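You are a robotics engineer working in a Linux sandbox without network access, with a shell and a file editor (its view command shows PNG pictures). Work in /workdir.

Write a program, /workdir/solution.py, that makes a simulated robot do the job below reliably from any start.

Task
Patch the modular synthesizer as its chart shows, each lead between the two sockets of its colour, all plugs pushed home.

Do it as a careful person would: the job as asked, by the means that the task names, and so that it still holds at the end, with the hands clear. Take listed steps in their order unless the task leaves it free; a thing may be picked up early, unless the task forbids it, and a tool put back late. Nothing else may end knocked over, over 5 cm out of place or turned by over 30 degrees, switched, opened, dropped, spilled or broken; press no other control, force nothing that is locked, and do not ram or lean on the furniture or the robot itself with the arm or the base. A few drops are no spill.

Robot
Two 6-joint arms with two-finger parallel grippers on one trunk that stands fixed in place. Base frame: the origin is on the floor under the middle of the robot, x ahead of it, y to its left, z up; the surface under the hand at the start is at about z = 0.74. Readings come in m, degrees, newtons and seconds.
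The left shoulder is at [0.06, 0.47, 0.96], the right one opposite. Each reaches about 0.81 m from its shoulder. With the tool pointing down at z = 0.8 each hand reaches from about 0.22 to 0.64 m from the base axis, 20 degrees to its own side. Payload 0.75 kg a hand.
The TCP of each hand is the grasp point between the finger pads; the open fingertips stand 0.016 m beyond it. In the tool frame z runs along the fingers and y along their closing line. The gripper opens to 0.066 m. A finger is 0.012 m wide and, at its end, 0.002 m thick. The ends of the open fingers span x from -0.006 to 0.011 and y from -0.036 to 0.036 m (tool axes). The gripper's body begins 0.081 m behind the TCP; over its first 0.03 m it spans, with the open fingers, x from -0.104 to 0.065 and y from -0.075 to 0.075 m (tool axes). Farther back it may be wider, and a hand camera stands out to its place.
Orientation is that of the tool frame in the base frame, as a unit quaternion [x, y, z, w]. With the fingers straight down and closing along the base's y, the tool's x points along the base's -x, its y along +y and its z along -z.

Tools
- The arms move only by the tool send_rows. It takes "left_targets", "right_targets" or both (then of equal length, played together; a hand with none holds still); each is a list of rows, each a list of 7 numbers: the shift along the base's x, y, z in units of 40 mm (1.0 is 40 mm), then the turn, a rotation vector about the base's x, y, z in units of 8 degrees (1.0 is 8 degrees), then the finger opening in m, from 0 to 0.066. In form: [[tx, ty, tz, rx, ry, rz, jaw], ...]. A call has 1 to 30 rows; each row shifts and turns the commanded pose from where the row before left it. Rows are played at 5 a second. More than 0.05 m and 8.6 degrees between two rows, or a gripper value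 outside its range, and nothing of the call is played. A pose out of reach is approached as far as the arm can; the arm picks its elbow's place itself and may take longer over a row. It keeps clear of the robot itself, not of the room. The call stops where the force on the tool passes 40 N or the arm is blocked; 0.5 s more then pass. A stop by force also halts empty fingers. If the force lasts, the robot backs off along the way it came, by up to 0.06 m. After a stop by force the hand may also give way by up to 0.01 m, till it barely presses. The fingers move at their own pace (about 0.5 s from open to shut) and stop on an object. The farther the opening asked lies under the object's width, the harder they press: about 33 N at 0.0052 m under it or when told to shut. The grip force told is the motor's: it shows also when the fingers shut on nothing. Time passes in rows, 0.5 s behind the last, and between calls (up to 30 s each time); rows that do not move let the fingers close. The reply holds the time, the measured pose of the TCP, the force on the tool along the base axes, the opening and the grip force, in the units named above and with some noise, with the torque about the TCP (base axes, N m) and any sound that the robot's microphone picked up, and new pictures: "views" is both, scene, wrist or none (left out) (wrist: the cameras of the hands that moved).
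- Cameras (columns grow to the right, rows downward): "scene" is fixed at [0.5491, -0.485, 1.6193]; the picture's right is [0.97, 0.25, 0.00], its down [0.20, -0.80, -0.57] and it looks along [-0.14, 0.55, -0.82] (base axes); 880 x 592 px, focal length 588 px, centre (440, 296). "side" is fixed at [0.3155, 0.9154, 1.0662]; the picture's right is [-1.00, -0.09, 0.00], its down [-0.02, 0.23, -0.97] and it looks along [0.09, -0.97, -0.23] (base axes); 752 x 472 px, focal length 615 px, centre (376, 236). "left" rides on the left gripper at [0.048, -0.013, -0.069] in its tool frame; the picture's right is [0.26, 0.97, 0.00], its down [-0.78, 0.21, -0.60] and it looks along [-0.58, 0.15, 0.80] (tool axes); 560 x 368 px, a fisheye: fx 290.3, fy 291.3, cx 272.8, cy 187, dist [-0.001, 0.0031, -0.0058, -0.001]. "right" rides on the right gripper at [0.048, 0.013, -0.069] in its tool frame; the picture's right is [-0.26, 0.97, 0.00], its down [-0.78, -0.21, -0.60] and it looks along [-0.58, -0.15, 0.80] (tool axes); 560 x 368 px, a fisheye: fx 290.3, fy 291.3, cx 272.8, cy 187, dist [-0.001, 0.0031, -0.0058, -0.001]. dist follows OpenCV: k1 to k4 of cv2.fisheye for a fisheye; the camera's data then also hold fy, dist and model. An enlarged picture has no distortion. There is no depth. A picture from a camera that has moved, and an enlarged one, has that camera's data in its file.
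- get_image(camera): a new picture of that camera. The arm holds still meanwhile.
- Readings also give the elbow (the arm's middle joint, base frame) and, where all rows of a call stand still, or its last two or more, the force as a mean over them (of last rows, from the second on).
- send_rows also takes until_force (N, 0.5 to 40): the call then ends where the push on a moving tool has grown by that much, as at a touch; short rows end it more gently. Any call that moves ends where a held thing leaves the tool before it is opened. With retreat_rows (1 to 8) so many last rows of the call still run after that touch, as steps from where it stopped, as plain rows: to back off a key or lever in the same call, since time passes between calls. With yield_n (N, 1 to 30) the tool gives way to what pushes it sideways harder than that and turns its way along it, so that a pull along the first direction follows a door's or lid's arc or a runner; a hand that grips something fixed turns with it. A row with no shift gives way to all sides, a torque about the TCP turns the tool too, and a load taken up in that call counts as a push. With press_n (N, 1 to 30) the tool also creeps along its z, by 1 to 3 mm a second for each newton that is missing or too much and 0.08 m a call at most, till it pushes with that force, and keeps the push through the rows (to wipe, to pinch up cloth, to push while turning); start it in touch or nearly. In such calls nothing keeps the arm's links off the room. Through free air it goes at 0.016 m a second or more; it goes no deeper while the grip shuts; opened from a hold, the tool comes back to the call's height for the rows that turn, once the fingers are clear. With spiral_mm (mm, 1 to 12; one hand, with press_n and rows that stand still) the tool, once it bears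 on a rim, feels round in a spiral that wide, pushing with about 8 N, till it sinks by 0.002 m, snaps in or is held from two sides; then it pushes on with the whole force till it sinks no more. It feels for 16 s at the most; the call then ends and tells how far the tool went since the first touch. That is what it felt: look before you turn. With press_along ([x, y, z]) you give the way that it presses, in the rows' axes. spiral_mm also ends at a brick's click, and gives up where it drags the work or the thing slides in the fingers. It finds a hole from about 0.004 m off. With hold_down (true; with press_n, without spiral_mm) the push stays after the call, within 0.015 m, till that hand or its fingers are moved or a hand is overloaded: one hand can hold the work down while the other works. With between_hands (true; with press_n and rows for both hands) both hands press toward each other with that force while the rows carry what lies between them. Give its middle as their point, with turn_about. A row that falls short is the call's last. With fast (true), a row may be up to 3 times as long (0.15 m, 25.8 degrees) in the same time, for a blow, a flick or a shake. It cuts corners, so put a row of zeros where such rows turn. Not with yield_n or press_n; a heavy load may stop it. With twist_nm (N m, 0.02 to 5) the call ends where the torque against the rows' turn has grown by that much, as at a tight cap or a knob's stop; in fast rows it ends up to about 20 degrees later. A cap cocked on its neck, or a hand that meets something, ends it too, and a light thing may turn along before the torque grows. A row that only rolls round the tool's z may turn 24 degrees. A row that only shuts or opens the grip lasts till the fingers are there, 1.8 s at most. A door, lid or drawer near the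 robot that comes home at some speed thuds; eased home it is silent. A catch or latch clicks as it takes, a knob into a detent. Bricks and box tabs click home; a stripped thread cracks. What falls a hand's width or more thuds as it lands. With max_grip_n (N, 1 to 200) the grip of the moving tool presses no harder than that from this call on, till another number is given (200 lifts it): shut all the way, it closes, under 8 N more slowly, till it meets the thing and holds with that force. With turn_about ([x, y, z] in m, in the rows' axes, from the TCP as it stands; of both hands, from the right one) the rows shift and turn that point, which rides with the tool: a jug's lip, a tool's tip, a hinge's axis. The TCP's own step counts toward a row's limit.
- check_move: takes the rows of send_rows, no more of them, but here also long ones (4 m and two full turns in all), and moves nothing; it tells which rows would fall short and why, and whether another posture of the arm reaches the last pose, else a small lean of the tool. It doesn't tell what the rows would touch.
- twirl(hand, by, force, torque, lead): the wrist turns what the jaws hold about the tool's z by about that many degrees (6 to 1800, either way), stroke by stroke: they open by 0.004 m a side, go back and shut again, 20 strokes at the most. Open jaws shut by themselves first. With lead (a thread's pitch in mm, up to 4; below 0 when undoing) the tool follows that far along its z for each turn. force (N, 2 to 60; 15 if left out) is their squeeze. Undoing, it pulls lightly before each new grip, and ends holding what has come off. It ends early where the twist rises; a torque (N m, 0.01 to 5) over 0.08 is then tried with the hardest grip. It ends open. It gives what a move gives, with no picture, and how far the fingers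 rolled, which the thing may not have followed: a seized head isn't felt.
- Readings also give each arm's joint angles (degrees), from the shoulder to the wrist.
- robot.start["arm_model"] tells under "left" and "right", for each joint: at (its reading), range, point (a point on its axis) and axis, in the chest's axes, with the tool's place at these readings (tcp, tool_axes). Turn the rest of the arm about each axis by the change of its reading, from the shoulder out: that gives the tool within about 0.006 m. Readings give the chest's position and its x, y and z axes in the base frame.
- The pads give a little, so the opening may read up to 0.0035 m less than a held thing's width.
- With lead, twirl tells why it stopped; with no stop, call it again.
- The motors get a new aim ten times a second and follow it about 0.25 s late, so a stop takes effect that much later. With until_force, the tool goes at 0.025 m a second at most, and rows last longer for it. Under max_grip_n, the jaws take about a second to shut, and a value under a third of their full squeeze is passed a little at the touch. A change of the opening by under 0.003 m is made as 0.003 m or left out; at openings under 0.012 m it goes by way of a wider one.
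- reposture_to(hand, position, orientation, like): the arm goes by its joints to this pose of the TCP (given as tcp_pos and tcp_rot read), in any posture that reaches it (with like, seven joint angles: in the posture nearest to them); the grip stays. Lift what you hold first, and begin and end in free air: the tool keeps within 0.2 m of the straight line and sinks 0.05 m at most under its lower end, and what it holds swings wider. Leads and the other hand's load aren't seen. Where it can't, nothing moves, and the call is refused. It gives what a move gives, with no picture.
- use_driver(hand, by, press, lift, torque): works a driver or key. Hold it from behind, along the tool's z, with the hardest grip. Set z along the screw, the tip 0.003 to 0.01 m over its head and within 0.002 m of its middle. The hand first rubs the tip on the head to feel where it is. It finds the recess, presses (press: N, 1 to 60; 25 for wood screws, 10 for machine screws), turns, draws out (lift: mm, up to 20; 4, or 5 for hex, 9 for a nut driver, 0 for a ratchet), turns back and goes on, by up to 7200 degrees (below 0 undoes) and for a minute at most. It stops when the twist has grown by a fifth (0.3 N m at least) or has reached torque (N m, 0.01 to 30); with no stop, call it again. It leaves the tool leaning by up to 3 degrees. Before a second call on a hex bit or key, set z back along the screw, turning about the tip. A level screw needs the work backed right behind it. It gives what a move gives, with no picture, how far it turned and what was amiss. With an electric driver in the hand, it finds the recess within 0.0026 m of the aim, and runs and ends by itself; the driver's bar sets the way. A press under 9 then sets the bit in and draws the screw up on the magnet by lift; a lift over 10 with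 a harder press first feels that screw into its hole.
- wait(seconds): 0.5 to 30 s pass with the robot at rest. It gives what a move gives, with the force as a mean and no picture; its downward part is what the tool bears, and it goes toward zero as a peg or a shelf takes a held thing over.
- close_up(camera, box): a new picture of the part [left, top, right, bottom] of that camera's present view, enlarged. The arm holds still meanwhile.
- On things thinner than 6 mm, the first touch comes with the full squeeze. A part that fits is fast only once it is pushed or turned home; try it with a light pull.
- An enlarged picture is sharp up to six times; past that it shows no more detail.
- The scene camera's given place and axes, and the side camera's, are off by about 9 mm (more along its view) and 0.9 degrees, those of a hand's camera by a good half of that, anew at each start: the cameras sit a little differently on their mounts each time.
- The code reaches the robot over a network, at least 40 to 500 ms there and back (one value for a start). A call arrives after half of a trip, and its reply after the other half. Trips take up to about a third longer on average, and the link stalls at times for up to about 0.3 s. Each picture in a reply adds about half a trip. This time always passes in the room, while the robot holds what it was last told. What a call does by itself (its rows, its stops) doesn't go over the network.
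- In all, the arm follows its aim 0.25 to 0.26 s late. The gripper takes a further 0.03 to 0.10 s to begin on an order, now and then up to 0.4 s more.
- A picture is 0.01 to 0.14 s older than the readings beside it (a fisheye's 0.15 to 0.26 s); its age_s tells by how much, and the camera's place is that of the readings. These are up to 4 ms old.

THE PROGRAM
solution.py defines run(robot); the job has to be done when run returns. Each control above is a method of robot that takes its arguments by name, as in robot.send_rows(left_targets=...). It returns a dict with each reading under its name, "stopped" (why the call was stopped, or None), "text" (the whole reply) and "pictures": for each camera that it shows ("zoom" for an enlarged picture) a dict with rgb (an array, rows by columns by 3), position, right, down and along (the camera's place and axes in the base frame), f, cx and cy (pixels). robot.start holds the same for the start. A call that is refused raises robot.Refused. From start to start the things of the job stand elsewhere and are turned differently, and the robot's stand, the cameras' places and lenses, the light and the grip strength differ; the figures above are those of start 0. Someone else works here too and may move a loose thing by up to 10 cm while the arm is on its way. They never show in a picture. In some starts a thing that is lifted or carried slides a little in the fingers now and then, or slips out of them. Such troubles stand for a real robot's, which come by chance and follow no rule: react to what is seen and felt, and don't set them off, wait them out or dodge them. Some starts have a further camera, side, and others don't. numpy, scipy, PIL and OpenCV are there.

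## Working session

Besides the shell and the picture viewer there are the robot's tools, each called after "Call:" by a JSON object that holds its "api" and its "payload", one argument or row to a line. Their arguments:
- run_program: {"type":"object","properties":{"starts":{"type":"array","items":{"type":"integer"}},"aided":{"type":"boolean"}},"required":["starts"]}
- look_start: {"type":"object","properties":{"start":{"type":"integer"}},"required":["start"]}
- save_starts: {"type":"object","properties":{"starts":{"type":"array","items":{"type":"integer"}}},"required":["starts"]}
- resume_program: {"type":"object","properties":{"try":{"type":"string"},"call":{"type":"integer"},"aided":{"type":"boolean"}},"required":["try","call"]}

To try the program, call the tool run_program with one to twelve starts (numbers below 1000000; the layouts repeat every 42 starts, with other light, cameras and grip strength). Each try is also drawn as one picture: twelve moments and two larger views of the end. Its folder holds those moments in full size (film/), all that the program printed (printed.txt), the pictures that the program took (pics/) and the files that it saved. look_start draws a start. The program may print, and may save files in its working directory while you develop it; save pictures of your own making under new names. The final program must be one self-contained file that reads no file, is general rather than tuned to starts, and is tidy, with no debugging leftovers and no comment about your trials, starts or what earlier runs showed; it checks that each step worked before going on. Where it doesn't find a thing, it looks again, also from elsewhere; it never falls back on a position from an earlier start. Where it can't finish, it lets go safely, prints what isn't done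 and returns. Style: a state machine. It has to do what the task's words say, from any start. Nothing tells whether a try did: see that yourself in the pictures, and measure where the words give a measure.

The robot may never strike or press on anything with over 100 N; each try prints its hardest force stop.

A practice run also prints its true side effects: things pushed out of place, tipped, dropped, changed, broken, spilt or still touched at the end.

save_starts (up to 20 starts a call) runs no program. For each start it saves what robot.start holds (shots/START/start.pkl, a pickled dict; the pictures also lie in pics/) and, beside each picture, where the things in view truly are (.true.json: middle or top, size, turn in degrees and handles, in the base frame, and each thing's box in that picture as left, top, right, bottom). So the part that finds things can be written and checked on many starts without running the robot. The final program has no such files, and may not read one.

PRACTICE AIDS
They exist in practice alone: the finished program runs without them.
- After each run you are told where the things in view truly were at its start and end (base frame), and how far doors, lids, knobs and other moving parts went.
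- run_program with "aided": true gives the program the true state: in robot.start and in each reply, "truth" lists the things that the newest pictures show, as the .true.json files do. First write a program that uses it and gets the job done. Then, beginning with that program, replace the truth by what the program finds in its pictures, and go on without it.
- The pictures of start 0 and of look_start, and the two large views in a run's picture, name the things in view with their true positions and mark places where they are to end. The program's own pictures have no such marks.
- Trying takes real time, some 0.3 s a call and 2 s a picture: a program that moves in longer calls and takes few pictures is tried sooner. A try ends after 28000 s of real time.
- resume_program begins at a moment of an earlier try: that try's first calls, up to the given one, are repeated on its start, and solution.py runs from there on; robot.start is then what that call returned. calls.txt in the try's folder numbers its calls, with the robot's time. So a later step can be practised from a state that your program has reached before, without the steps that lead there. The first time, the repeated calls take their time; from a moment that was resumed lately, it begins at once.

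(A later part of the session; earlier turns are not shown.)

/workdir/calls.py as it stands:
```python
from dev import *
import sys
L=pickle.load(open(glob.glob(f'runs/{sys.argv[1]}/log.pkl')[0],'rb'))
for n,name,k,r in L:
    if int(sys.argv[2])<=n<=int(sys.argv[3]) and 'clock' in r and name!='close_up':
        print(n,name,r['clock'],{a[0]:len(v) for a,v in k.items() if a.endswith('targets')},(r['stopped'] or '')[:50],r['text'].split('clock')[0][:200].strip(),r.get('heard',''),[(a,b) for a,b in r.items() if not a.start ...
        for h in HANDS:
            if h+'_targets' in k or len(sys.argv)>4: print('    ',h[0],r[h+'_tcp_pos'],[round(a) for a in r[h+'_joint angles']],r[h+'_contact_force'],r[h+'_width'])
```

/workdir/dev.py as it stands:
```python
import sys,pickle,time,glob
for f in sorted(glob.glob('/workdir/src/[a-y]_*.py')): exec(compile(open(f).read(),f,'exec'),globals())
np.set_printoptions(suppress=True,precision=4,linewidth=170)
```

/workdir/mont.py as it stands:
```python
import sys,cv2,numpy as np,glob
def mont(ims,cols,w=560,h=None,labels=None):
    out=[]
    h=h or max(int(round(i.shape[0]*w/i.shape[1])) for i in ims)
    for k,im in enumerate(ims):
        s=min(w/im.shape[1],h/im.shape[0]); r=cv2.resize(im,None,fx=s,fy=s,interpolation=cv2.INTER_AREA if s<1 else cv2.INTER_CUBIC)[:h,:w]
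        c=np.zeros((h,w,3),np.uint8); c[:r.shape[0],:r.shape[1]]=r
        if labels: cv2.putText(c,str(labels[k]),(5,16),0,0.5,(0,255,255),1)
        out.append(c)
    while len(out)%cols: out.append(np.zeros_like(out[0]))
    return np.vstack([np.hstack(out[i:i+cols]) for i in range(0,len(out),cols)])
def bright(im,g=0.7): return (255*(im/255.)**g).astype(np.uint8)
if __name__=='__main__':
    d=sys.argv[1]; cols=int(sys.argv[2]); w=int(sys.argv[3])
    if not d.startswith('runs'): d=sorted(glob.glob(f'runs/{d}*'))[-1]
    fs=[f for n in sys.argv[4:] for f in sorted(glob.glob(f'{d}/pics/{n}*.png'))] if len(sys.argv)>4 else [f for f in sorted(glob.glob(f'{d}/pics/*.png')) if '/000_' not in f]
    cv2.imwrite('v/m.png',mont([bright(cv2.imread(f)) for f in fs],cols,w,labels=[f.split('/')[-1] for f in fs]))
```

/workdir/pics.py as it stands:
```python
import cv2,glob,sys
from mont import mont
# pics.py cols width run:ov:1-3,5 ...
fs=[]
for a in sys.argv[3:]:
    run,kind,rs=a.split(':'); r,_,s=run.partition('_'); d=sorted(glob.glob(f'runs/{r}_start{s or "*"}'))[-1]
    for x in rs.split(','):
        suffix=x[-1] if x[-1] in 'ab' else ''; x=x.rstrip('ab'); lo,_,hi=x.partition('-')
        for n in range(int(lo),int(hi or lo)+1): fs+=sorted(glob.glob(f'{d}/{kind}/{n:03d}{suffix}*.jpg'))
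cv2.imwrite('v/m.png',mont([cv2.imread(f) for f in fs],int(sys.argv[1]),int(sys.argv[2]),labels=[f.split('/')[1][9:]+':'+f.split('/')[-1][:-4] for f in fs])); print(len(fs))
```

```bash
cd /workdir && cp -r src src_c5 && grep -v climb runs/026_start2/notes.txt | awk 'NR>20' | cut -c1-150 | head -330
```

```text
    10 take 0.0 [0.7 -1.9 -0.3] 0.89
    10 width 4.8
55 hand_over purple t=117 real=109
    11 held left [20.4 0.1 10.6] -93.2 0.91 4.8
    11 pass 0.0 [253 -181 1079] [-0.48 0.24 -0.84]
    12 seen off by [-0.6 -1.7 -1.5] -1.4
    13 take 20.0 [1.2 -0.1 -19.9] 0.74
    14 take 0.0 [0.73 0.65 -0.90] 0.79
    14 width 12.6
    15 held right [10.5 -0.2 25.6] 23.9 0.68 12.6
67 catch purple t=138 real=141
    15 catch 0.0 [9.7 35.1 116] [308 -204 966]
    16 hanging off by [6.3 31.9 4.1] [-0.04 0.10 -0.99]
    17 take 40.0 [3.0 -1.5 -56.8] 1.20
    18 take 0.0 [1.28 -0.64 0.45] 0.99
    18 width 3.0
!! 76 catch: the left hand missed the pin
78 recover purple t=166 real=189
80 catch purple t=169 real=192
    19 catch 0.0 [0.00 0.00 0.00] [305 -208 973]
    20 hanging off by [7.1 35.6 -0.2] [-0.06 0.12 -0.99]
    21 take 40.0 [2.6 -0.8 -53.6] 1.25
    22 take 0.0 [1.8 0.5 -2.2] 1.13
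    23 take 0.0 [-2.9 1.6 9.8] 0.95
    24 take 0.0 [4.9 -5.6 -6.7] 1.15
!! 92 catch: the left hand does not get at the pin
94 recover purple t=188 real=226
96 catch purple t=191 real=229
    25 catch 0.0 [0.00 0.00 0.00] [304 -209 975]
    26 hanging off by [16.0 30.7 -0.8] [0.01 0.08 -1.00]
    27 take 40.0 [4.2 5.3 -36.8] 1.23
    28 take 0.0 [1.9 2.0 4.8] 0.98
    29 take 0.0 [5.7 -4.7 -6.2] 1.18
    30 take 0.0 [-1.3 1.7 -1.0] 1.07
    30 width 4.8
108 insert purple t=210 real=263
    30 insert (2, 0) 0.0 heading 42.4 [-66.6 179 76.7]
    31 held right [10.4 -0.2 26.0] 23.6 0.32 12.6
111 find_hole purple t=220 real=282
    32 held right [10.4 -0.2 26.0] 23.6 0.18 12.6
    32 tip [-3.3 4.7 17.4] rings 3.3 panel [0.0 0.5 3.5]
    33 held right [10.4 -0.2 26.0] 23.6 0.11 12.6
    33 tip [-3.1 3.2 11.3] rings 3.3 panel [-0.0 0.7 3.6]
    34 held right [10.4 -0.2 26.0] 23.6 0.09 12.6
    34 tip [-1.0 -0.3 -4.9] rings 2.7 panel [-0.2 1.0 3.7]
    35 held right [10.4 -0.2 26.0] 23.6 0.10 12.6
    35 tip [-0.8 -0.3 -11.1] rings 2.6 panel [-0.1 1.1 3.7]
119 push_home purple t=228 real=299
    35 push 16 [-0.8 -0.7 12.9] 0
    35 push 21 [-0.9 -0.5 7.6] 0
    35 push 24 [-1.0 -0.4 1.5] 0
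    35 push 27 [-0.70 -0.07 0.02] 0
    35 push 30 [-1.3 -0.8 -2.5] 0
    35 push 30 [-1.3 -0.8 -3.7] 0
    36 after [-0.4 0.1 4.4] 0.21
!! 129 push_home: the plug is not home
131 recover purple t=244 real=335
133 regrip purple t=247 real=340
!! 134 regrip: the plug is no longer in its socket
136 recover purple t=247 real=343
138 hand_over purple t=250 real=346
    40 held left [-13.0 -0.0 5.5] 75.5 0.00 4.9
    40 pass 0.0 [359 54.3 1132] [0.25 0.75 -0.61]
!! 141 hand_over: stopped in row 13 (left hand): the force on the tool passed its limit at 40 N (the readings are from after the stop); the commanded 
143 recover purple t=262 real=368
145 hand_over purple t=265 real=370
    42 held left [-13.0 -0.0 5.5] 75.5 0.02 4.8
    42 pass 0.0 [434 -87.9 1228] [0.63 0.51 -0.59]
!! 147 hand_over: the left hand did not arrive
149 recover purple t=270 real=380
151 hand_over purple t=274 real=382
    44 held left [-13.0 -0.0 5.5] 75.5 0.01 5.6
    44 pass 0.0 [379 -103 1124] [0.38 0.52 -0.76]
!! 153 hand_over: the left hand did not arrive
155 recover purple t=281 real=408
157 hand_over purple t=284 real=410
    46 held left [-13.0 -0.0 5.5] 75.5 -0.00 4.8
    46 pass 0.0 [361 -105 1157] [0.42 0.51 -0.75]
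!! 160 hand_over: the plug in the left hand cannot be seen
162 recover purple t=287 real=421
164 hand_over purple t=293 real=423
    49 held left [-13.0 -0.0 5.5] 75.5 0.00 4.8
    49 pass 0.0 [401 -152 1090] [0.33 0.40 -0.86]
!! 167 hand_over: the plug in the left hand cannot be seen
169 recover purple t=296 real=434
171 hand_over purple t=302 real=436
    52 held left [-13.0 -0.0 5.5] 75.5 -0.00 4.8
    52 pass 0.0 [252 -187 1067] [-0.58 0.11 -0.81]
!! 173 hand_over: the plug slipped out of the left hand
175 recover purple t=311 real=451
179 pick white t=317 real=454
    57 lying
    61 lying [443 -286 745 93.3 72.3] [484 -285 746 93.6 71.7]
    61 pick right pin 0.0 inserter left ((3, 1), (1, 0))
    62 take 55.0 [0.6 3.7 -51.6] 0.95
    63 take 20.0 [-0.7 1.0 -19.3] 0.90
    64 take 0.0 [1.26 0.24 0.69] 0.91
    64 width 4.9
196 hand_over white t=364 real=498
    65 held right [19.9 0.1 9.3] -94.7 0.79 4.8
    65 pass 0.0 [231 102 1054] [-0.77 0.08 -0.64]
    66 seen off by [-5.2 2.7 -2.5] 2.5
    67 take 20.0 [4.1 -2.4 -25.8] 0.79
    68 take 0.0 [-0.1 -0.1 2.3] 0.75
    69 take 0.0 [0.95 0.67 0.68] 0.75
    69 width 12.3
    70 held left [13.9 0.0 22.6] 35.4 0.58 12.3
210 catch white t=385 real=534
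    70 catch 0.0 [4.6 -14.1 91.3] [307 91.8 911]
    71 hanging off by [6.8 -1.6 -0.6] [-0.08 0.16 -0.98]
    72 take 40.0 [5.9 1.6 -36.9] 1.06
    73 take 0.0 [4.1 0.2 -0.9] 0.84
    74 take 0.0 [-1.9 0.1 -1.4] 0.96
    74 width 4.8
221 insert white t=414 real=572
    74 insert (3, 1) 5.6 heading -54.3 [9.3 -191 116]
    75 held left [13.9 0.0 22.6] 35.4 -0.06 12.6
224 find_hole white t=424 real=589
    76 held left [13.9 0.0 22.6] 35.4 0.25 12.6
    76 tip [-2.5 0.3 15.9] rings 2.7 panel [0.6 1.3 1.0]
    77 held left [13.9 0.0 22.6] 35.4 0.25 12.6
    77 tip [-0.9 0.9 7.0] rings 2.7 panel [0.4 1.2 1.9]
    78 held left [13.9 0.0 22.6] 35.4 0.08 12.6
    78 tip [-0.3 -0.4 -3.5] rings 2.6 panel [0.6 1.2 2.2]
    79 held left [13.9 0.0 22.6] 35.4 0.11 12.6
    79 tip [0.6 -1.2 -10.6] rings 2.5 panel [1.0 1.0 2.3]
    80 held left [13.9 0.0 22.6] 35.4 0.10 12.6
    80 tip [1.0 -1.7 -10.7] rings 2.6 panel [0.7 1.0 2.1]
    81 held left [13.9 0.0 22.6] 35.4 0.15 12.6
    81 tip [-0.92 0.77 -0.56] rings 2.7 panel [0.4 1.3 2.1]
    82 held left [13.9 0.0 22.6] 35.4 0.10 12.6
    82 tip [-0.8 1.0 -9.2] rings 2.8 panel [0.8 1.2 2.2]
    83 held left [13.9 0.0 22.6] 35.4 0.06 12.6
    83 tip [-0.8 1.1 -16.3] rings 2.4 panel [0.6 1.3 2.3]
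240 push_home white t=438 real=616
    83 push 16 [-1.1 1.9 5.8] 0
    83 push 21 [-0.8 1.9 -0.0] 1
    84 after [-0.6 1.3 1.6] 0.47
251 hand_over white t=450 real=633
    86 held right [-12.8 0.0 7.3] 79.9 0.04 4.8
    86 pass 0.0 [296 -113 903] [-0.79 -0.61 -0.09]
    87 seen off by [0.8 -1.9 -0.1] -0.0
    88 take 20.0 [0.4 -0.2 -18.2] 0.68
    89 take 0.0 [-0.24 0.13 -0.79] 0.63
    89 width 12.6
    90 held left [12.2 0.1 24.9] 23.9 0.40 12.6
262 insert white t=467 real=662
    90 insert (1, 0) 0.0 heading -45.0 [17.0 50.6 87.5]
    91 held left [12.2 0.1 24.9] 23.9 0.08 12.6
266 find_hole white t=479 real=684
    92 held left [12.2 0.0 24.9] 22.2 0.34 12.6
    92 tip [-3.5 4.6 6.2] rings 2.0 panel [-0.8 -1.0 2.0]
    93 held left [12.2 0.0 24.9] 22.2 0.24 12.6
    93 tip [0.9 -0.6 16.4] rings 2.7 panel [-1.0 -0.7 1.8]
    94 held left [12.2 0.0 24.9] 22.2 0.28 12.6
    94 tip [-0.5 1.5 -0.5] rings 1.7 panel [-0.8 -0.7 2.0]
    95 held left [12.2 0.0 24.9] 22.2 0.17 12.6
    95 tip [-0.9 0.8 -6.0] rings 1.5 panel [-0.8 -0.7 2.2]
    96 held left [12.2 0.0 24.9] 22.2 0.15 12.6
    96 tip [-1.0 0.8 -13.5] rings 1.4 panel [-0.4 -0.4 2.0]
276 push_home white t=488 real=704
    96 push 16 [-1.1 1.1 11.3] 0
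    96 push 21 [-1.3 1.1 3.3] 0
    96 push 24 [-0.74 0.94 0.42] 1
    97 after [-1.5 0.9 2.7] 0.33
288 pick pink t=502 real=726
   101 lying
   104 lying [672 163 745 -55.7 79.0] [706 185 746 -56.8 78.0] [677 218 747 135 47.1]
!! 292 pick: the pink lead lies out of reach
294 recover pink t=514 real=746
296 pick orange t=521 real=748
   108 lying [521 -251 747 107 77.8] [563 -242 746 103 75.9]
   108 pick right barrel 0.0 inserter right ((2, 1), (4, 2))
   109 take 55.0 [-3.0 0.0 -48.4] 1.15
   110 take 20.0 [-0.2 -1.3 -20.6] 1.08
   111 take 0.0 [-0.2 0.5 -1.8] 1.03
   111 width 12.4
309 hand_back orange t=551 real=775
   112 held right [23.0 -0.1 11.6] 88.3 0.78 12.4
   112 pass 0.0 [336 107 1188] [-0.79 0.24 -0.56]
   113 seen off by [-4.5 1.3 -4.7] -0.5
   114 take 20.0 [2.7 2.4 -15.1] 0.78
   115 take 0.0 [-0.1 -0.8 1.6] 0.77
   115 width 4.7
   116 held left [-14.9 0.0 7.8] 91.1 0.03 3.4
321 hand_over orange t=572 real=809
   117 held left [-14.9 0.0 7.8] 91.1 0.03 3.4
   117 pass 0.0 [274 -113 1076] [-0.62 0.36 -0.69]
   118 seen off by [-2.3 -2.0 -0.9] 19.5
   118 pass 0.0 [300 -104 1145] [-0.62 0.53 -0.58]
   119 seen off by [-3.7 3.6 1.3] 0.2
   120 take 20.0 [4.6 0.7 -18.6] 0.85
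   121 take 0.0 [2.7 0.6 -1.0] 0.91
   122 take 0.0 [0.59 -0.19 -0.60] 0.88
   122 width 12.7
   123 held right [11.4 0.1 24.7] 24.9 0.63 12.7
337 catch orange t=603 real=857
   123 catch 0.0 [0.00 0.00 0.00] [362 -156 909]
   124 hanging off by [0.8 9.4 7.1] [0.05 -0.02 -1.00]
   125 take 40.0 [8.2 0.2 -41.5] 1.10
   126 take 0.0 [2.3 0.3 1.4] 1.20
   127 take 0.0 [3.1 0.0 1.5] 1.21
   128 take 0.0 [0.97 -0.14 0.89] 1.18
   128 width 4.8
349 insert orange t=627 real=880
   128 insert (2, 1) 0.0 heading 0.5 [-1.4 201 98.0]
   129 held right [11.4 -0.2 24.8] 23.8 0.42 12.6
351 find_hole orange t=636 real=894
   130 held right [11.2 -0.2 25.2] 23.1 0.46 12.6
   130 tip [-2.3 -0.1 13.9] rings 2.9 panel [0.4 -0.6 3.1]
   131 held right [10.9 -0.4 25.5] 21.7 0.42 12.6
   131 tip [0.4 0.5 9.9] rings 2.4 panel [0.4 -0.6 3.3]
   132 held right [11.2 -0.2 25.1] 23.4 0.46 12.6
   132 tip [-0.5 -0.1 -2.8] rings 1.3 panel [0.2 -0.8 3.9]
   133 held right [11.4 -0.1 24.4] 24.8 0.45 12.6
   133 tip [-1.8 0.2 -7.3] rings 1.2 panel [0.1 -0.3 3.9]
   134 held right [11.6 -0.0 24.4] 24.9 0.32 12.6
   134 tip [-1.9 0.3 -11.7] rings 1.1 panel [0.6 -0.5 4.0]
361 push_home orange t=644 real=917
   134 push 16 [-1.1 -0.1 11.6] 0
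   134 push 21 [-1.5 0.0 0.3] 1
   135 after [-1.01 -0.03 0.39] 0.67
372 hand_over orange t=657 real=939
   137 held left [-15.1 0.0 2.6] 72.2 0.04 4.8
   137 pass 0.0 [273 -92.2 906] [-0.77 0.38 -0.51]
   138 seen off by [-1.23 0.16 -0.97] -0.4
   139 take 20.0 [3.1 -0.3 -17.2] 0.89
   140 take 0.0 [2.5 0.2 2.0] 0.98
   141 take 0.0 [0.61 -0.20 -0.83] 0.88
   141 width 12.6
   142 held right [10.7 -0.2 25.3] 23.6 0.63 12.6
386 insert orange t=679 real=971
   142 insert (4, 2) 0.0 heading 40.8 [-134 -193 94.2]
   143 held right [10.7 -0.1 24.9] 21.9 0.52 12.6
389 find_hole orange t=689 real=984
   144 held right [10.8 -0.2 25.0] 22.0 0.47 12.6
   144 tip [0.9 -3.5 15.0] rings 2.9 panel [-0.3 2.0 1.5]
   145 held right [10.6 -0.2 25.2] 22.1 0.50 12.6
   145 tip [-1.3 -0.7 8.6] rings 2.6 panel [-0.3 2.1 2.0]
   146 held right [10.4 -0.2 25.5] 21.8 0.42 12.6
   146 tip [-0.3 -0.2 -4.4] rings 1.8 panel [-0.4 2.1 2.4]
   147 held right [10.5 -0.2 25.6] 22.6 0.45 12.6
   147 tip [0.1 0.0 -12.1] rings 1.5 panel [-0.9 1.5 3.1]
397 push_home orange t=696 real=996
   147 push 16 [-0.5 -0.1 12.1] 0
   147 push 21 [-0.4 -0.2 11.0] 0
   147 push 24 [-0.4 0.2 10.2] 0
   147 push 27 [-0.4 0.1 3.8] 0
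   147 push 30 [-0.54 0.06 -0.27] 1
   148 after [-0.12 0.24 -0.16] 0.85
411 pick red t=714 real=1017
   151 lying
   153 lying
   155 lying [333 78.5 747 -105 83.3]
   155 pick right pin 0.0 inserter left ((0, 0), (1, 1))
   156 take 55.0 [3.8 1.8 -52.5] 0.51
   157 take 20.0 [3.2 -1.2 -22.6] 0.40
   158 take 0.0 [2.0 -2.3 -6.3] 0.26
   159 take 0.0 [0.5 -2.5 -6.0] 0.25
   160 take 0.0 [-3.4 -3.3 0.1] 0.30
   160 width 4.9
434 hand_over red t=759 real=1061
   161 held right [-12.1 0.0 12.2] 98.4 0.02 4.8
   161 pass 0.0 [285 156 1072] [-0.33 -0.80 -0.51]
   162 seen off by [-5.1 -2.4 -6.7] 0.6
   163 take 20.0 [2.2 0.4 -20.5] 0.79
   164 take 0.0 [0.97 0.85 0.87] 0.76
   164 width 12.6
   165 held left [10.0 0.1 23.5] 23.9 0.43 12.6
445 catch red t=777 real=1090
   165 catch 0.0 [6.8 -44.0 156] [306 182 953]
   166 hanging off by [-5.9 -0.7 -5.7] [-0.04 -0.02 -1.00]
   167 take 40.0 [1.3 -1.7 -38.6] 1.21
   168 take 0.0 [1.7 -2.5 -0.3] 1.20
   168 width 4.8
453 insert red t=800 real=1121
   168 insert (0, 0) 0.0 heading -46.2 [-158 -150 93.4]
   169 held left [10.0 0.1 23.5] 23.9 0.09 12.6
456 find_hole red t=813 real=1141
   170 held left [10.0 0.1 23.5] 23.9 0.08 12.6
   170 tip [-6.2 -10.5 19.0] rings 1.5 panel [-1.2 -0.3 2.0]
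   171 held left [10.0 0.1 23.5] 23.9 0.10 12.6
   171 tip [-5.8 -9.3 11.8] rings 1.5 panel [-0.9 -0.2 2.0]
   172 held left [10.0 0.1 23.5] 23.9 0.16 12.6
   172 tip [-2.2 -7.8 0.1] rings 1.4 panel [-0.8 -0.0 2.5]
   173 held left [10.0 0.1 23.5] 23.9 0.13 12.6
   173 tip [-0.6 2.7 4.2] rings 1.1 panel [-0.7 -0.0 2.5]
!! 465 find_hole: stopped in row 4 (left hand): the force on the tool passed its limit at 187 N (the readings are from after the stop); the commanded 
467 recover red t=822 real=1167
472 insert red t=830 real=1184
   174 insert (0, 0) 0.0 heading -76.4 [-172 -150 103]
   175 held left [9.9 0.4 24.2] 24.9 0.38 12.2
474 find_hole red t=836 real=1198
   176 held left [9.8 0.4 24.3] 25.0 0.32 12.2
   176 tip [-1.0 -1.2 17.3] rings 1.9 panel [-2.1 -1.7 2.9]
   177 held left [9.9 0.5 24.4] 25.1 0.38 12.2
   177 tip [0.6 0.7 12.3] rings 1.8 panel [-2.1 -1.7 2.7]
!! 479 find_hole: the plug slipped out of the right hand
481 recover red t=841 real=1213
486 catch red t=848 real=1229
   178 catch 0.0 [-89.1 18.8 231] [364 81.8 916]
   179 hanging off by [32.8 -25.6 48.4] [-0.34 -0.08 -0.93]
   180 take 40.0 [-3.8 3.2 -35.0] 1.25
   181 take 0.0 [-0.7 -2.0 -0.6] 1.23
   181 width 4.8
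494 insert red t=871 real=1272
   181 insert (0, 0) 0.0 heading -15.8 [6.4 -236 135]
   182 held left [9.9 0.5 24.4] 25.1 -0.07 12.4
497 find_hole red t=882 real=1293
   183 held left [9.9 0.5 24.4] 25.1 0.13 12.4
   183 tip [-3.2 -7.5 20.2] rings 0.8 panel [-1.0 0.5 2.3]
   184 held left [9.9 0.5 24.4] 25.1 0.13 12.4
   184 tip [-1.3 -4.9 10.3] rings 0.6 panel [-2.1 0.6 4.0]
   185 held left [9.9 0.5 24.4] 25.1 0.17 12.4
   185 tip [0.4 -0.5 -2.7] rings 0.0 panel [-2.1 0.6 4.0]
   186 held left [9.9 0.5 24.4] 25.1 0.16 12.4
   186 tip [1.6 0.2 -4.9] rings 0.0 panel [-2.1 0.6 4.0]
   187 held left [9.9 0.5 24.4] 25.1 0.14 12.4
   187 tip [2.1 0.1 -12.5] rings 0.0 panel [-2.1 0.6 4.0]
507 push_home red t=891 real=1316
   187 push 16 [1.0 0.5 11.7] 0
   187 push 21 [1.3 0.3 10.3] 0
!! 510 push_home: the plug slipped out of the right hand
512 recover red t=897 real=1331
514 push_home red t=900 real=1336
   188 push 16 [2.0 0.7 8.0] 0
   188 push 21 [2.0 0.5 7.8] 0
   188 push 24 [2.0 0.5 7.2] 0
   188 push 27 [2.0 0.5 7.0] 0
   188 push 30 [0.7 0.8 -3.7] 1
```

View /workdir/runs/026_start2/film.png

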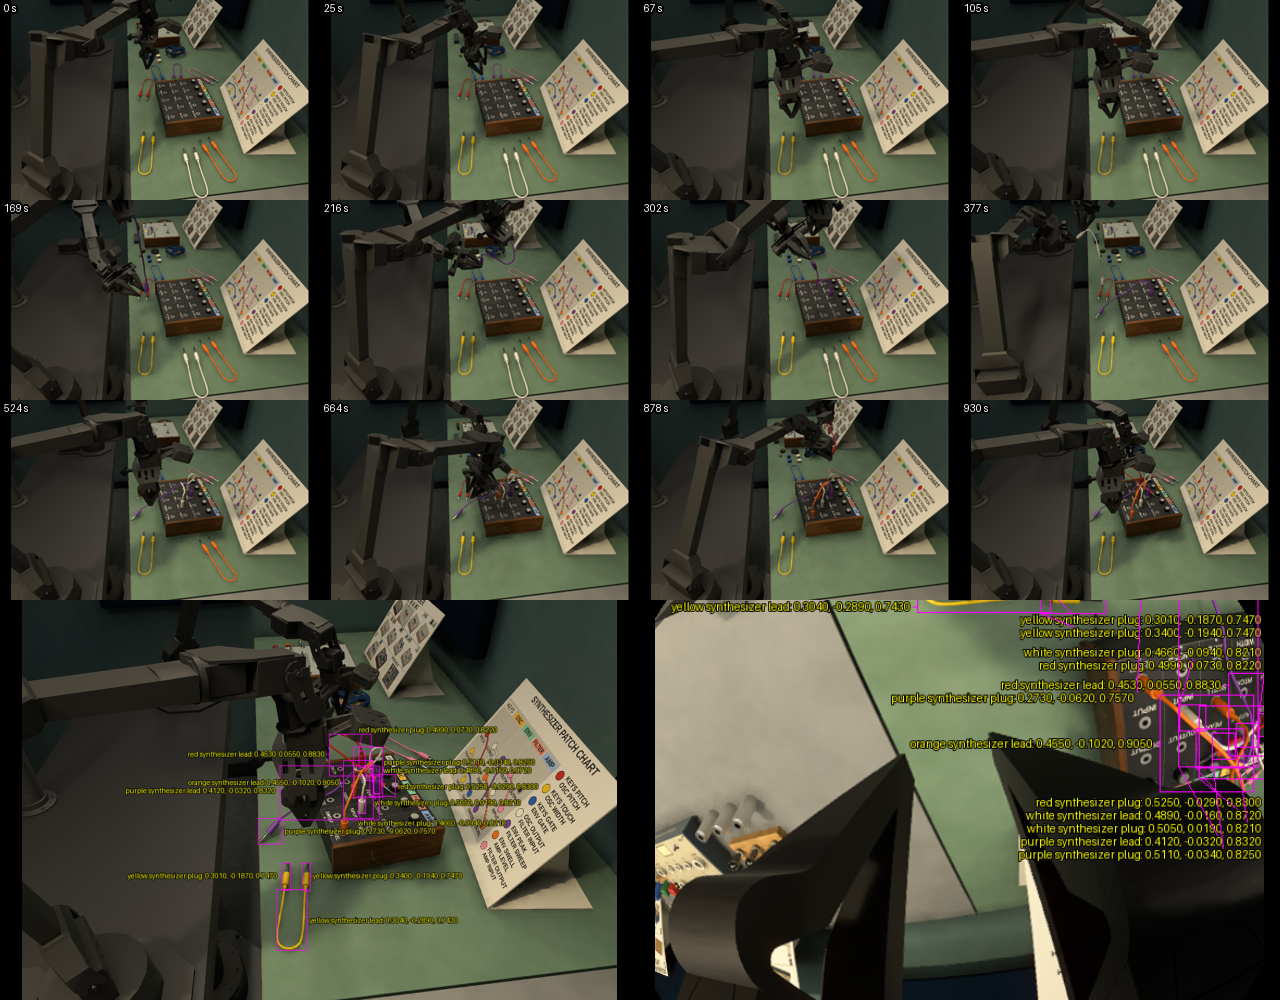

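```bash
cd /workdir && python pics.py 4 400 026_2:ov:15,31,32,35,36,37,75,79,169,170,172,173 && python calls.py 026_start2 453 466 both | cut -c1-220
```

```text
11
453 send_rows 800.0 {'r': 2}    [('stops so far', '1, the hardest at 40 N')]
     l [0.3034, 0.122, 1.2143] [36, -16, 0, 103, 62, 52, 59] [0.2, 0.6, 1.4] 0.0126
     r [0.3021, 0.1762, 0.9318] [81, 52, 0, 54, -72, 49, 91] [-2.6, -18.1, 1.4] 0.0048
454 send_rows 807.8 {'l': 21, 'r': 21}    [('stops so far', '1, the hardest at 40 N')]
     l [0.2904, 0.0651, 1.0997] [46, 6, 0, 85, 37, 71, 19] [-8.0, 7.6, -5.6] 0.0126
     r [0.2298, 0.1214, 1.011] [83, 35, 0, 57, -34, 63, 78] [2.1, 18.7, 0.6] 0.0048
455 send_rows 812.7 {'l': 21, 'r': 21}    [('stops so far', '1, the hardest at 40 N')]
     l [0.4953, 0.0407, 0.9225] [45, 38, 0, 64, 0, 53, -9] [-3.9, -0.6, 2.8] 0.0126
     r [0.3575, -0.0821, 0.9144] [55, 27, 0, 80, -6, 69, 59] [11.1, 16.4, -0.4] 0.0049
457 send_rows 814.7 {'l': 4}    [('stops so far', '1, the hardest at 40 N')]
     l [0.5053, 0.044, 0.8922] [44, 40, 0, 67, -3, 46, -7] [-3.1, -6.6, 5.7] 0.0126
     r [0.3593, -0.0824, 0.9147] [54, 27, 0, 80, -6, 69, 58] [11.9, 13.7, -3.0] 0.0051
459 send_rows 816.3 {'l': 3}    [('stops so far', '1, the hardest at 40 N')]
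     l [0.5057, 0.0453, 0.8849] [44, 40, 0, 68, -2, 45, -7] [0.0, -7.8, 6.5] 0.0126
     r [0.3597, -0.0824, 0.915] [54, 27, 0, 80, -6, 69, 58] [11.2, 13.5, -3.2] 0.0051
461 send_rows 818.5 {'l': 6}    [('stops so far', '1, the hardest at 40 N')]
     l [0.5093, 0.0468, 0.8734] [44, 41, 0, 68, -3, 43, -7] [0.4, -8.1, 7.9] 0.0126
     r [0.36, -0.0823, 0.9152] [54, 27, 0, 80, -5, 68, 58] [9.0, 13.0, -3.1] 0.0052
463 send_rows 820.1 {'l': 3}    [('stops so far', '1, the hardest at 40 N')]
     l [0.5119, 0.056, 0.8774] [43, 40, 0, 68, -3, 46, -8] [-2.5, -2.7, -5.8] 0.0126
     r [0.3598, -0.0821, 0.9154] [54, 26, 0, 80, -6, 68, 58] [9.2, 12.4, -3.3] 0.0055
465 send_rows 822.0 {'l': 4} stopped in row 4 (left hand): the force on the too   [('stops so far', '2, the hardest at 187 N')]
     l [0.5115, 0.0513, 0.8715] [43, 41, 0, 68, -2, 44, -8] [14.6, -11.7, 2.3] 0.0124
     r [0.3597, -0.0829, 0.9158] [54, 26, 0, 80, -6, 69, 58] [-1.1, -1.7, -1.3] 0.0054
```

View /workdir/v/m.png

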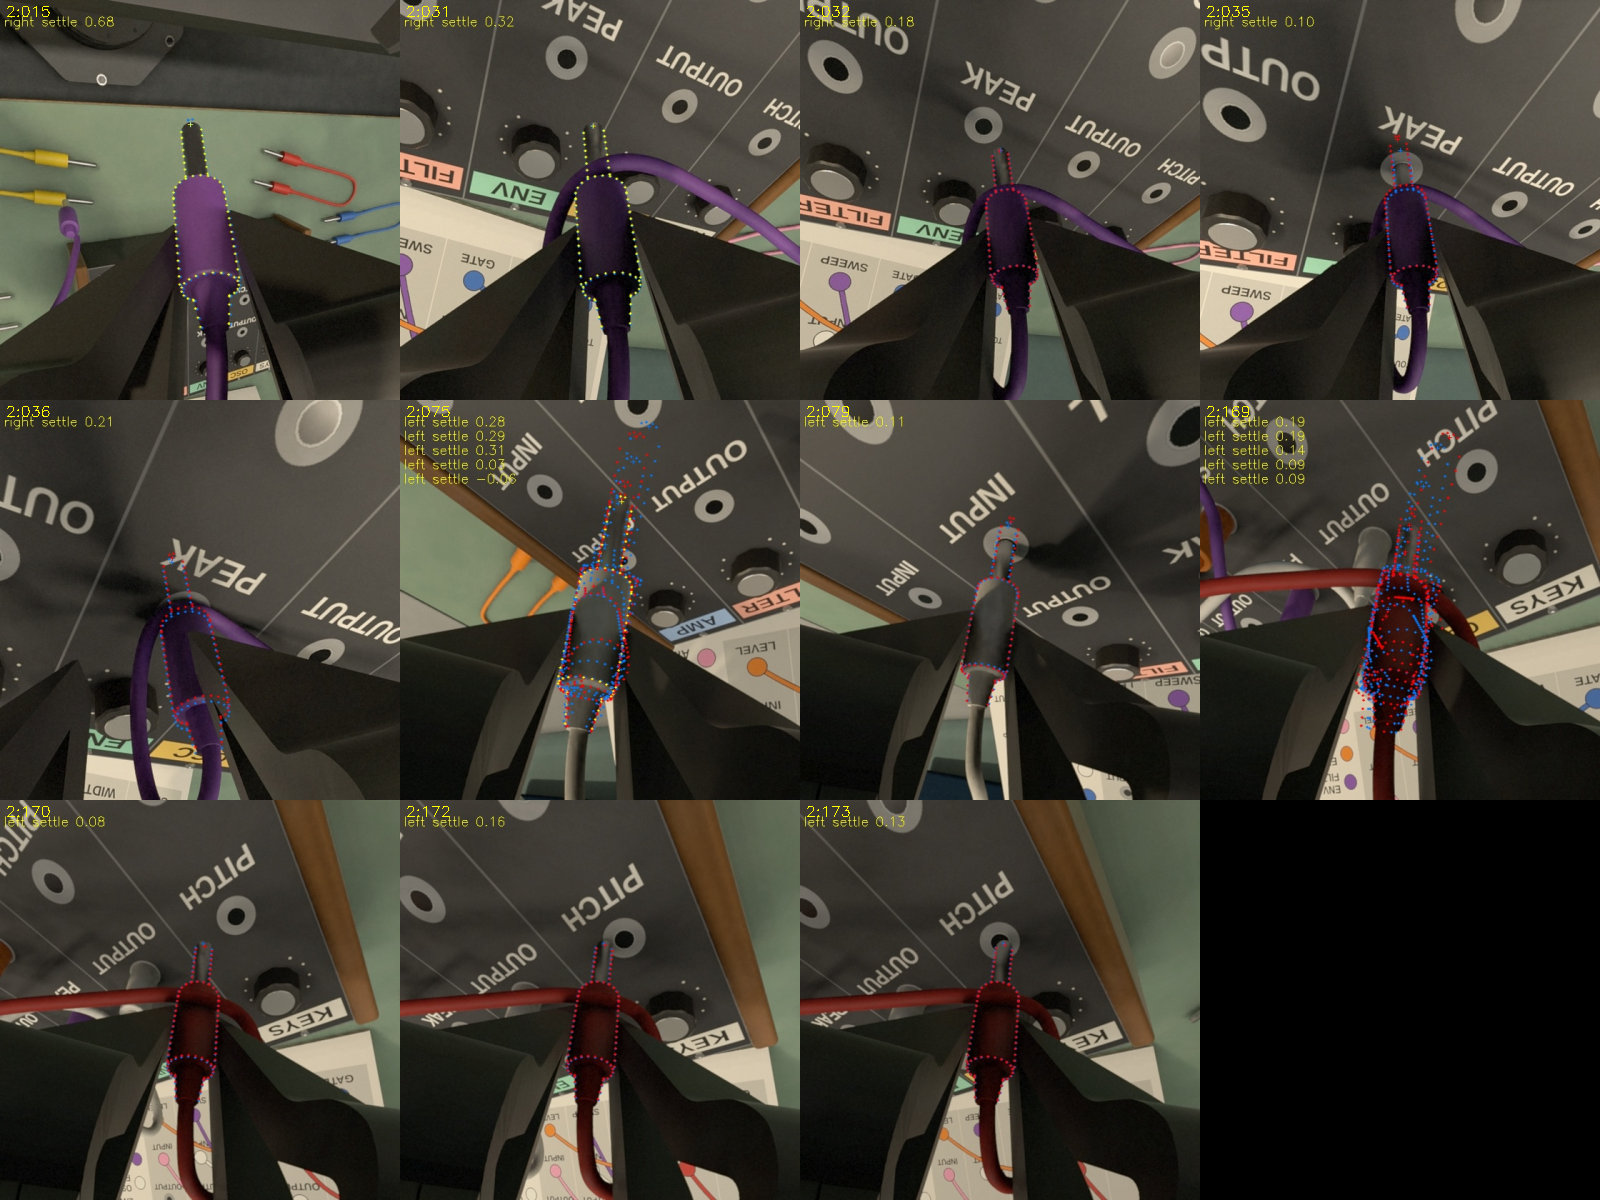

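```bash
cd /workdir && f(){ grep -v climb runs/026_start$1/notes.txt | grep -B$2 -A$3 -m$4 '^!!' | cut -c1-130; }; echo S5; f 5 42 14 2; echo; echo S4; f 4 30 22 2 | tail -62
```

```text
S5
     0 view right 0 15 15
     0 view right -45 20 15
     0 view right 45 20 15
     0 view right 0 40 15
     0 view left 0 15 14
     0 view left -45 20 15
     0 view left 45 20 15
     0 view left 0 40 15
     0 survey [454 -66.4 816] -2.1 [-0.50 -0.79 0.65 0.87 0.60 0.98] [-0.7 -1.1 0.8 1.9 -0.3 -4.4]
36 read_chart  t=76 real=66
43 pick white t=93 real=77
     7 lying
    11 lying [495 -300 746 94.7 67.7] [452 -306 747 99.0 66.6] [828 -302 744 -82.0 45.7]
    11 pick right barrel 0.0 inserter right ((1, 0), (3, 1))
    12 take 55.0 [0.6 -0.5 -51.5] 0.93
    13 take 20.0 [-2.3 1.1 -18.7] 0.98
    14 take 0.0 [1.16 0.52 -0.19] 0.76
    14 width 12.3
58 hand_back white t=135 real=129
    15 held right [-18.2 -0.0 9.7] -91.0 0.14 12.3
    15 pass 0.0 [320 45.8 1166] [-0.92 0.33 -0.22]
    16 seen off by [0.7 1.5 -3.1] 2.8
    17 take 20.0 [1.8 1.2 -19.4] 0.64
    18 take 0.0 [-0.43 0.52 0.85] 0.58
    18 width 4.8
    19 held left [-14.3 -0.0 11.0] 99.2 0.04 4.8
70 hand_over white t=155 real=162
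    20 held left [-14.3 -0.0 11.0] 99.2 0.03 4.8
    20 pass 0.0 [285 62.7 1154] [-0.73 0.58 -0.35]
    21 seen off by [-1.5 -2.1 1.4] 0.8
    22 take 20.0 [0.6 1.1 -18.4] 0.81
    23 take 0.0 [1.0 -0.0 1.5] 0.67
    23 width 12.5
    24 held right [10.5 -0.1 22.8] 24.4 0.46 12.5
82 catch white t=180 real=199
    24 catch 2.9 [0.00 0.00 0.00] [350 11.7 891]
    25 hanging off by [10.1 5.0 4.8] [0.05 0.09 -0.99]
    26 take 40.0 [1.5 1.2 -30.7] 1.11
    27 take 0.0 [0.8 1.6 1.6] 1.10
    27 width 4.8
91 insert white t=204 real=238
    27 insert (1, 0) 0.0 heading 44.7 [-68.8 182 92.8]
!! 93 insert: the plug slipped out of the left hand
95 recover white t=214 real=259
97 catch white t=218 real=261
    28 catch 0.0 [-103 -107 205] [377 -99.9 934]
    29 hanging off by [63.9 -35.9 30.0] [0.02 0.04 -1.00]
    30 take 40.0 [-2.9 0.1 -57.7] 1.02
!! 103 catch: the left hand cannot reach its aim
105 recover white t=240 real=295
107 catch white t=244 real=299
    31 catch 0.0 [0.00 0.00 0.00] [373 -99.8 936]
    32 hanging off by [68.3 -38.2 29.7] [0.12 0.02 -0.99]
    33 take 40.0 [1.1 0.1 -56.4] 0.98
!! 112 catch: the left hand cannot reach its aim
114 recover white t=257 real=320
116 catch white t=262 real=324
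    34 catch 0.1 [0.00 0.00 0.00] [371 -101 938]
    35 hanging off by [81.9 -40.5 31.6] [0.26 -0.01 -0.97]
!! 119 catch: the left hand cannot reach its aim
121 recover white t=272 real=342
123 catch white t=276 real=346
    36 catch 0.1 [0.00 0.00 0.00] [371 -101 938]

S4
   106 take 0.0 [0.2 -0.9 -1.9] 0.56
   107 take 0.0 [-0.3 1.5 1.7] 0.51
   107 width 12.4
   108 held left [12.6 0.1 22.8] 26.7 0.40 12.4
302 catch white t=532 real=700
   108 catch 0.0 [8.2 -17.3 140] [313 195 979]
   109 hanging off by [14.4 -32.4 -6.3] [-0.07 -0.04 -1.00]
   110 take 40.0 [-0.3 1.9 -40.0] 1.09
--
   152 width 4.9
422 insert orange t=730 real=1003
   152 insert (2, 1) 0.0 heading -48.2 [-82.6 -231 119]
   153 held left [9.6 -0.0 24.3] 20.9 0.47 12.5
425 find_hole orange t=743 real=1023
   154 held left [9.6 -0.1 24.1] 20.5 0.51 12.5
   154 tip [-2.9 -1.4 17.5] rings 1.5 panel [0.1 1.0 1.4]
   155 held left [9.4 -0.0 23.9] 19.9 0.48 12.5
   155 tip [-0.1 -1.8 12.8] rings 1.4 panel [0.2 0.9 1.5]
   156 held left [9.5 -0.1 24.1] 20.8 0.41 12.5
   156 tip [1.8 -1.0 1.4] rings 1.2 panel [0.2 0.8 1.6]
   157 held left [9.3 -0.1 24.5] 20.7 0.40 12.5
   157 tip [-2.7 1.3 5.0] rings 1.2 panel [0.0 1.0 1.7]
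   158 held left [9.2 -0.0 25.2] 21.4 0.31 12.5
   158 tip [-0.5 0.2 -3.6] rings 1.2 panel [-0.0 0.9 1.6]
   159 held left [9.1 -0.1 25.4] 21.9 0.37 12.5
   159 tip [-0.4 -0.1 -10.3] rings 1.2 panel [0.2 0.7 1.9]
   160 held left [9.3 0.0 25.6] 23.0 0.37 12.5
   160 tip [-0.3 -0.1 -11.1] rings 1.1 panel [0.3 0.7 1.8]
   161 held left [8.2 0.2 26.5] 19.7 0.37 12.5
   161 tip [0.0 -0.2 -5.5] rings 1.3 panel [0.3 0.8 2.0]
   162 held left [7.3 0.2 27.2] 17.0 0.43 12.5
   162 tip [0.1 -0.5 -8.2] rings 1.3 panel [0.0 0.8 2.0]
   163 held left [7.7 0.2 26.8] 18.0 0.42 12.5
   163 tip [0.2 -0.5 -11.5] rings 1.3 panel [0.0 0.7 2.1]
445 push_home orange t=760 real=1061
   163 push 16 [-0.7 0.7 11.4] 0
   163 push 21 [-1.8 2.3 -2.7] 0
   163 push 24 [-1.6 2.0 -8.2] 0
   164 after [-0.6 0.5 4.5] 0.65
!! 452 push_home: the plug is not home
454 recover orange t=770 real=1084
456 regrip orange t=773 real=1086
   167 take 0.0 [0.7 -2.8 3.3] 0.69
   168 take 0.0 [1.3 0.7 3.9] 0.75
   169 take 0.0 [2.8 0.3 2.2] 0.68
   169 width 12.7
465 push_home orange t=781 real=1100
   169 push 16 [-0.3 0.6 3.9] 0
   169 push 21 [-0.4 0.3 2.7] 0
   169 push 24 [-0.6 0.3 2.5] 0
   169 push 27 [-0.6 0.4 1.9] 0
   169 push 30 [-1.5 1.4 -3.2] 0
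   169 push 30 [-1.4 1.1 -4.3] 0
   170 after [-0.6 0.7 4.0] 0.65
!! 475 push_home: the plug is not home
477 recover orange t=796 real=1125
479 regrip orange t=799 real=1127
   173 take 0.0 [-1.5 -4.7 -1.3] 0.67
   174 take 0.0 [0.4 -2.1 -2.2] 0.70
   175 take 0.0 [-0.96 0.28 -0.83] 0.70
   175 width 12.6
487 push_home orange t=807 real=1137
```

```bash
cd /workdir && python pics.py 4 400 026_5:ov:24,25,27,29 026_5:pk:28 026_4:ov:153,156,163,164,170 && grep -v climb runs/026_start4/notes.txt | grep -A22 'hand_over orange' | head -30 | cut -c1-120; ls runs/026_start5/pk | head
```

```text
11
401 hand_over orange t=683 real=939
   145 held right [19.6 0.3 13.2] -92.2 0.80 4.9
   145 pass 0.0 [292 -5.2 1051] [-0.63 -0.29 -0.72]
   146 seen off by [1.5 3.2 2.6] 0.1
   147 take 20.0 [4.6 0.6 -18.8] 0.92
   148 take 0.0 [1.5 1.7 -0.4] 0.98
   148 width 12.5
   149 held left [9.3 0.1 25.2] 21.7 0.51 12.5
413 catch orange t=702 real=968
   149 catch 0.0 [-9.3 -108 94.4] [335 -57.4 905]
   150 hanging off by [4.2 -19.8 1.2] [-0.11 0.01 -0.99]
   151 take 40.0 [-0.7 1.7 -38.3] 1.09
   152 take 0.0 [0.5 0.6 1.4] 0.98
   152 width 4.9
422 insert orange t=730 real=1003
   152 insert (2, 1) 0.0 heading -48.2 [-82.6 -231 119]
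   153 held left [9.6 -0.0 24.3] 20.9 0.47 12.5
425 find_hole orange t=743 real=1023
   154 held left [9.6 -0.1 24.1] 20.5 0.51 12.5
   154 tip [-2.9 -1.4 17.5] rings 1.5 panel [0.1 1.0 1.4]
   155 held left [9.4 -0.0 23.9] 19.9 0.48 12.5
   155 tip [-0.1 -1.8 12.8] rings 1.4 panel [0.2 0.9 1.5]
   156 held left [9.5 -0.1 24.1] 20.8 0.41 12.5
028a.jpg
028b.jpg
031a.jpg
031b.jpg
034a.jpg
034b.jpg
036a.jpg
036b.jpg
039a.jpg
039b.jpg
```

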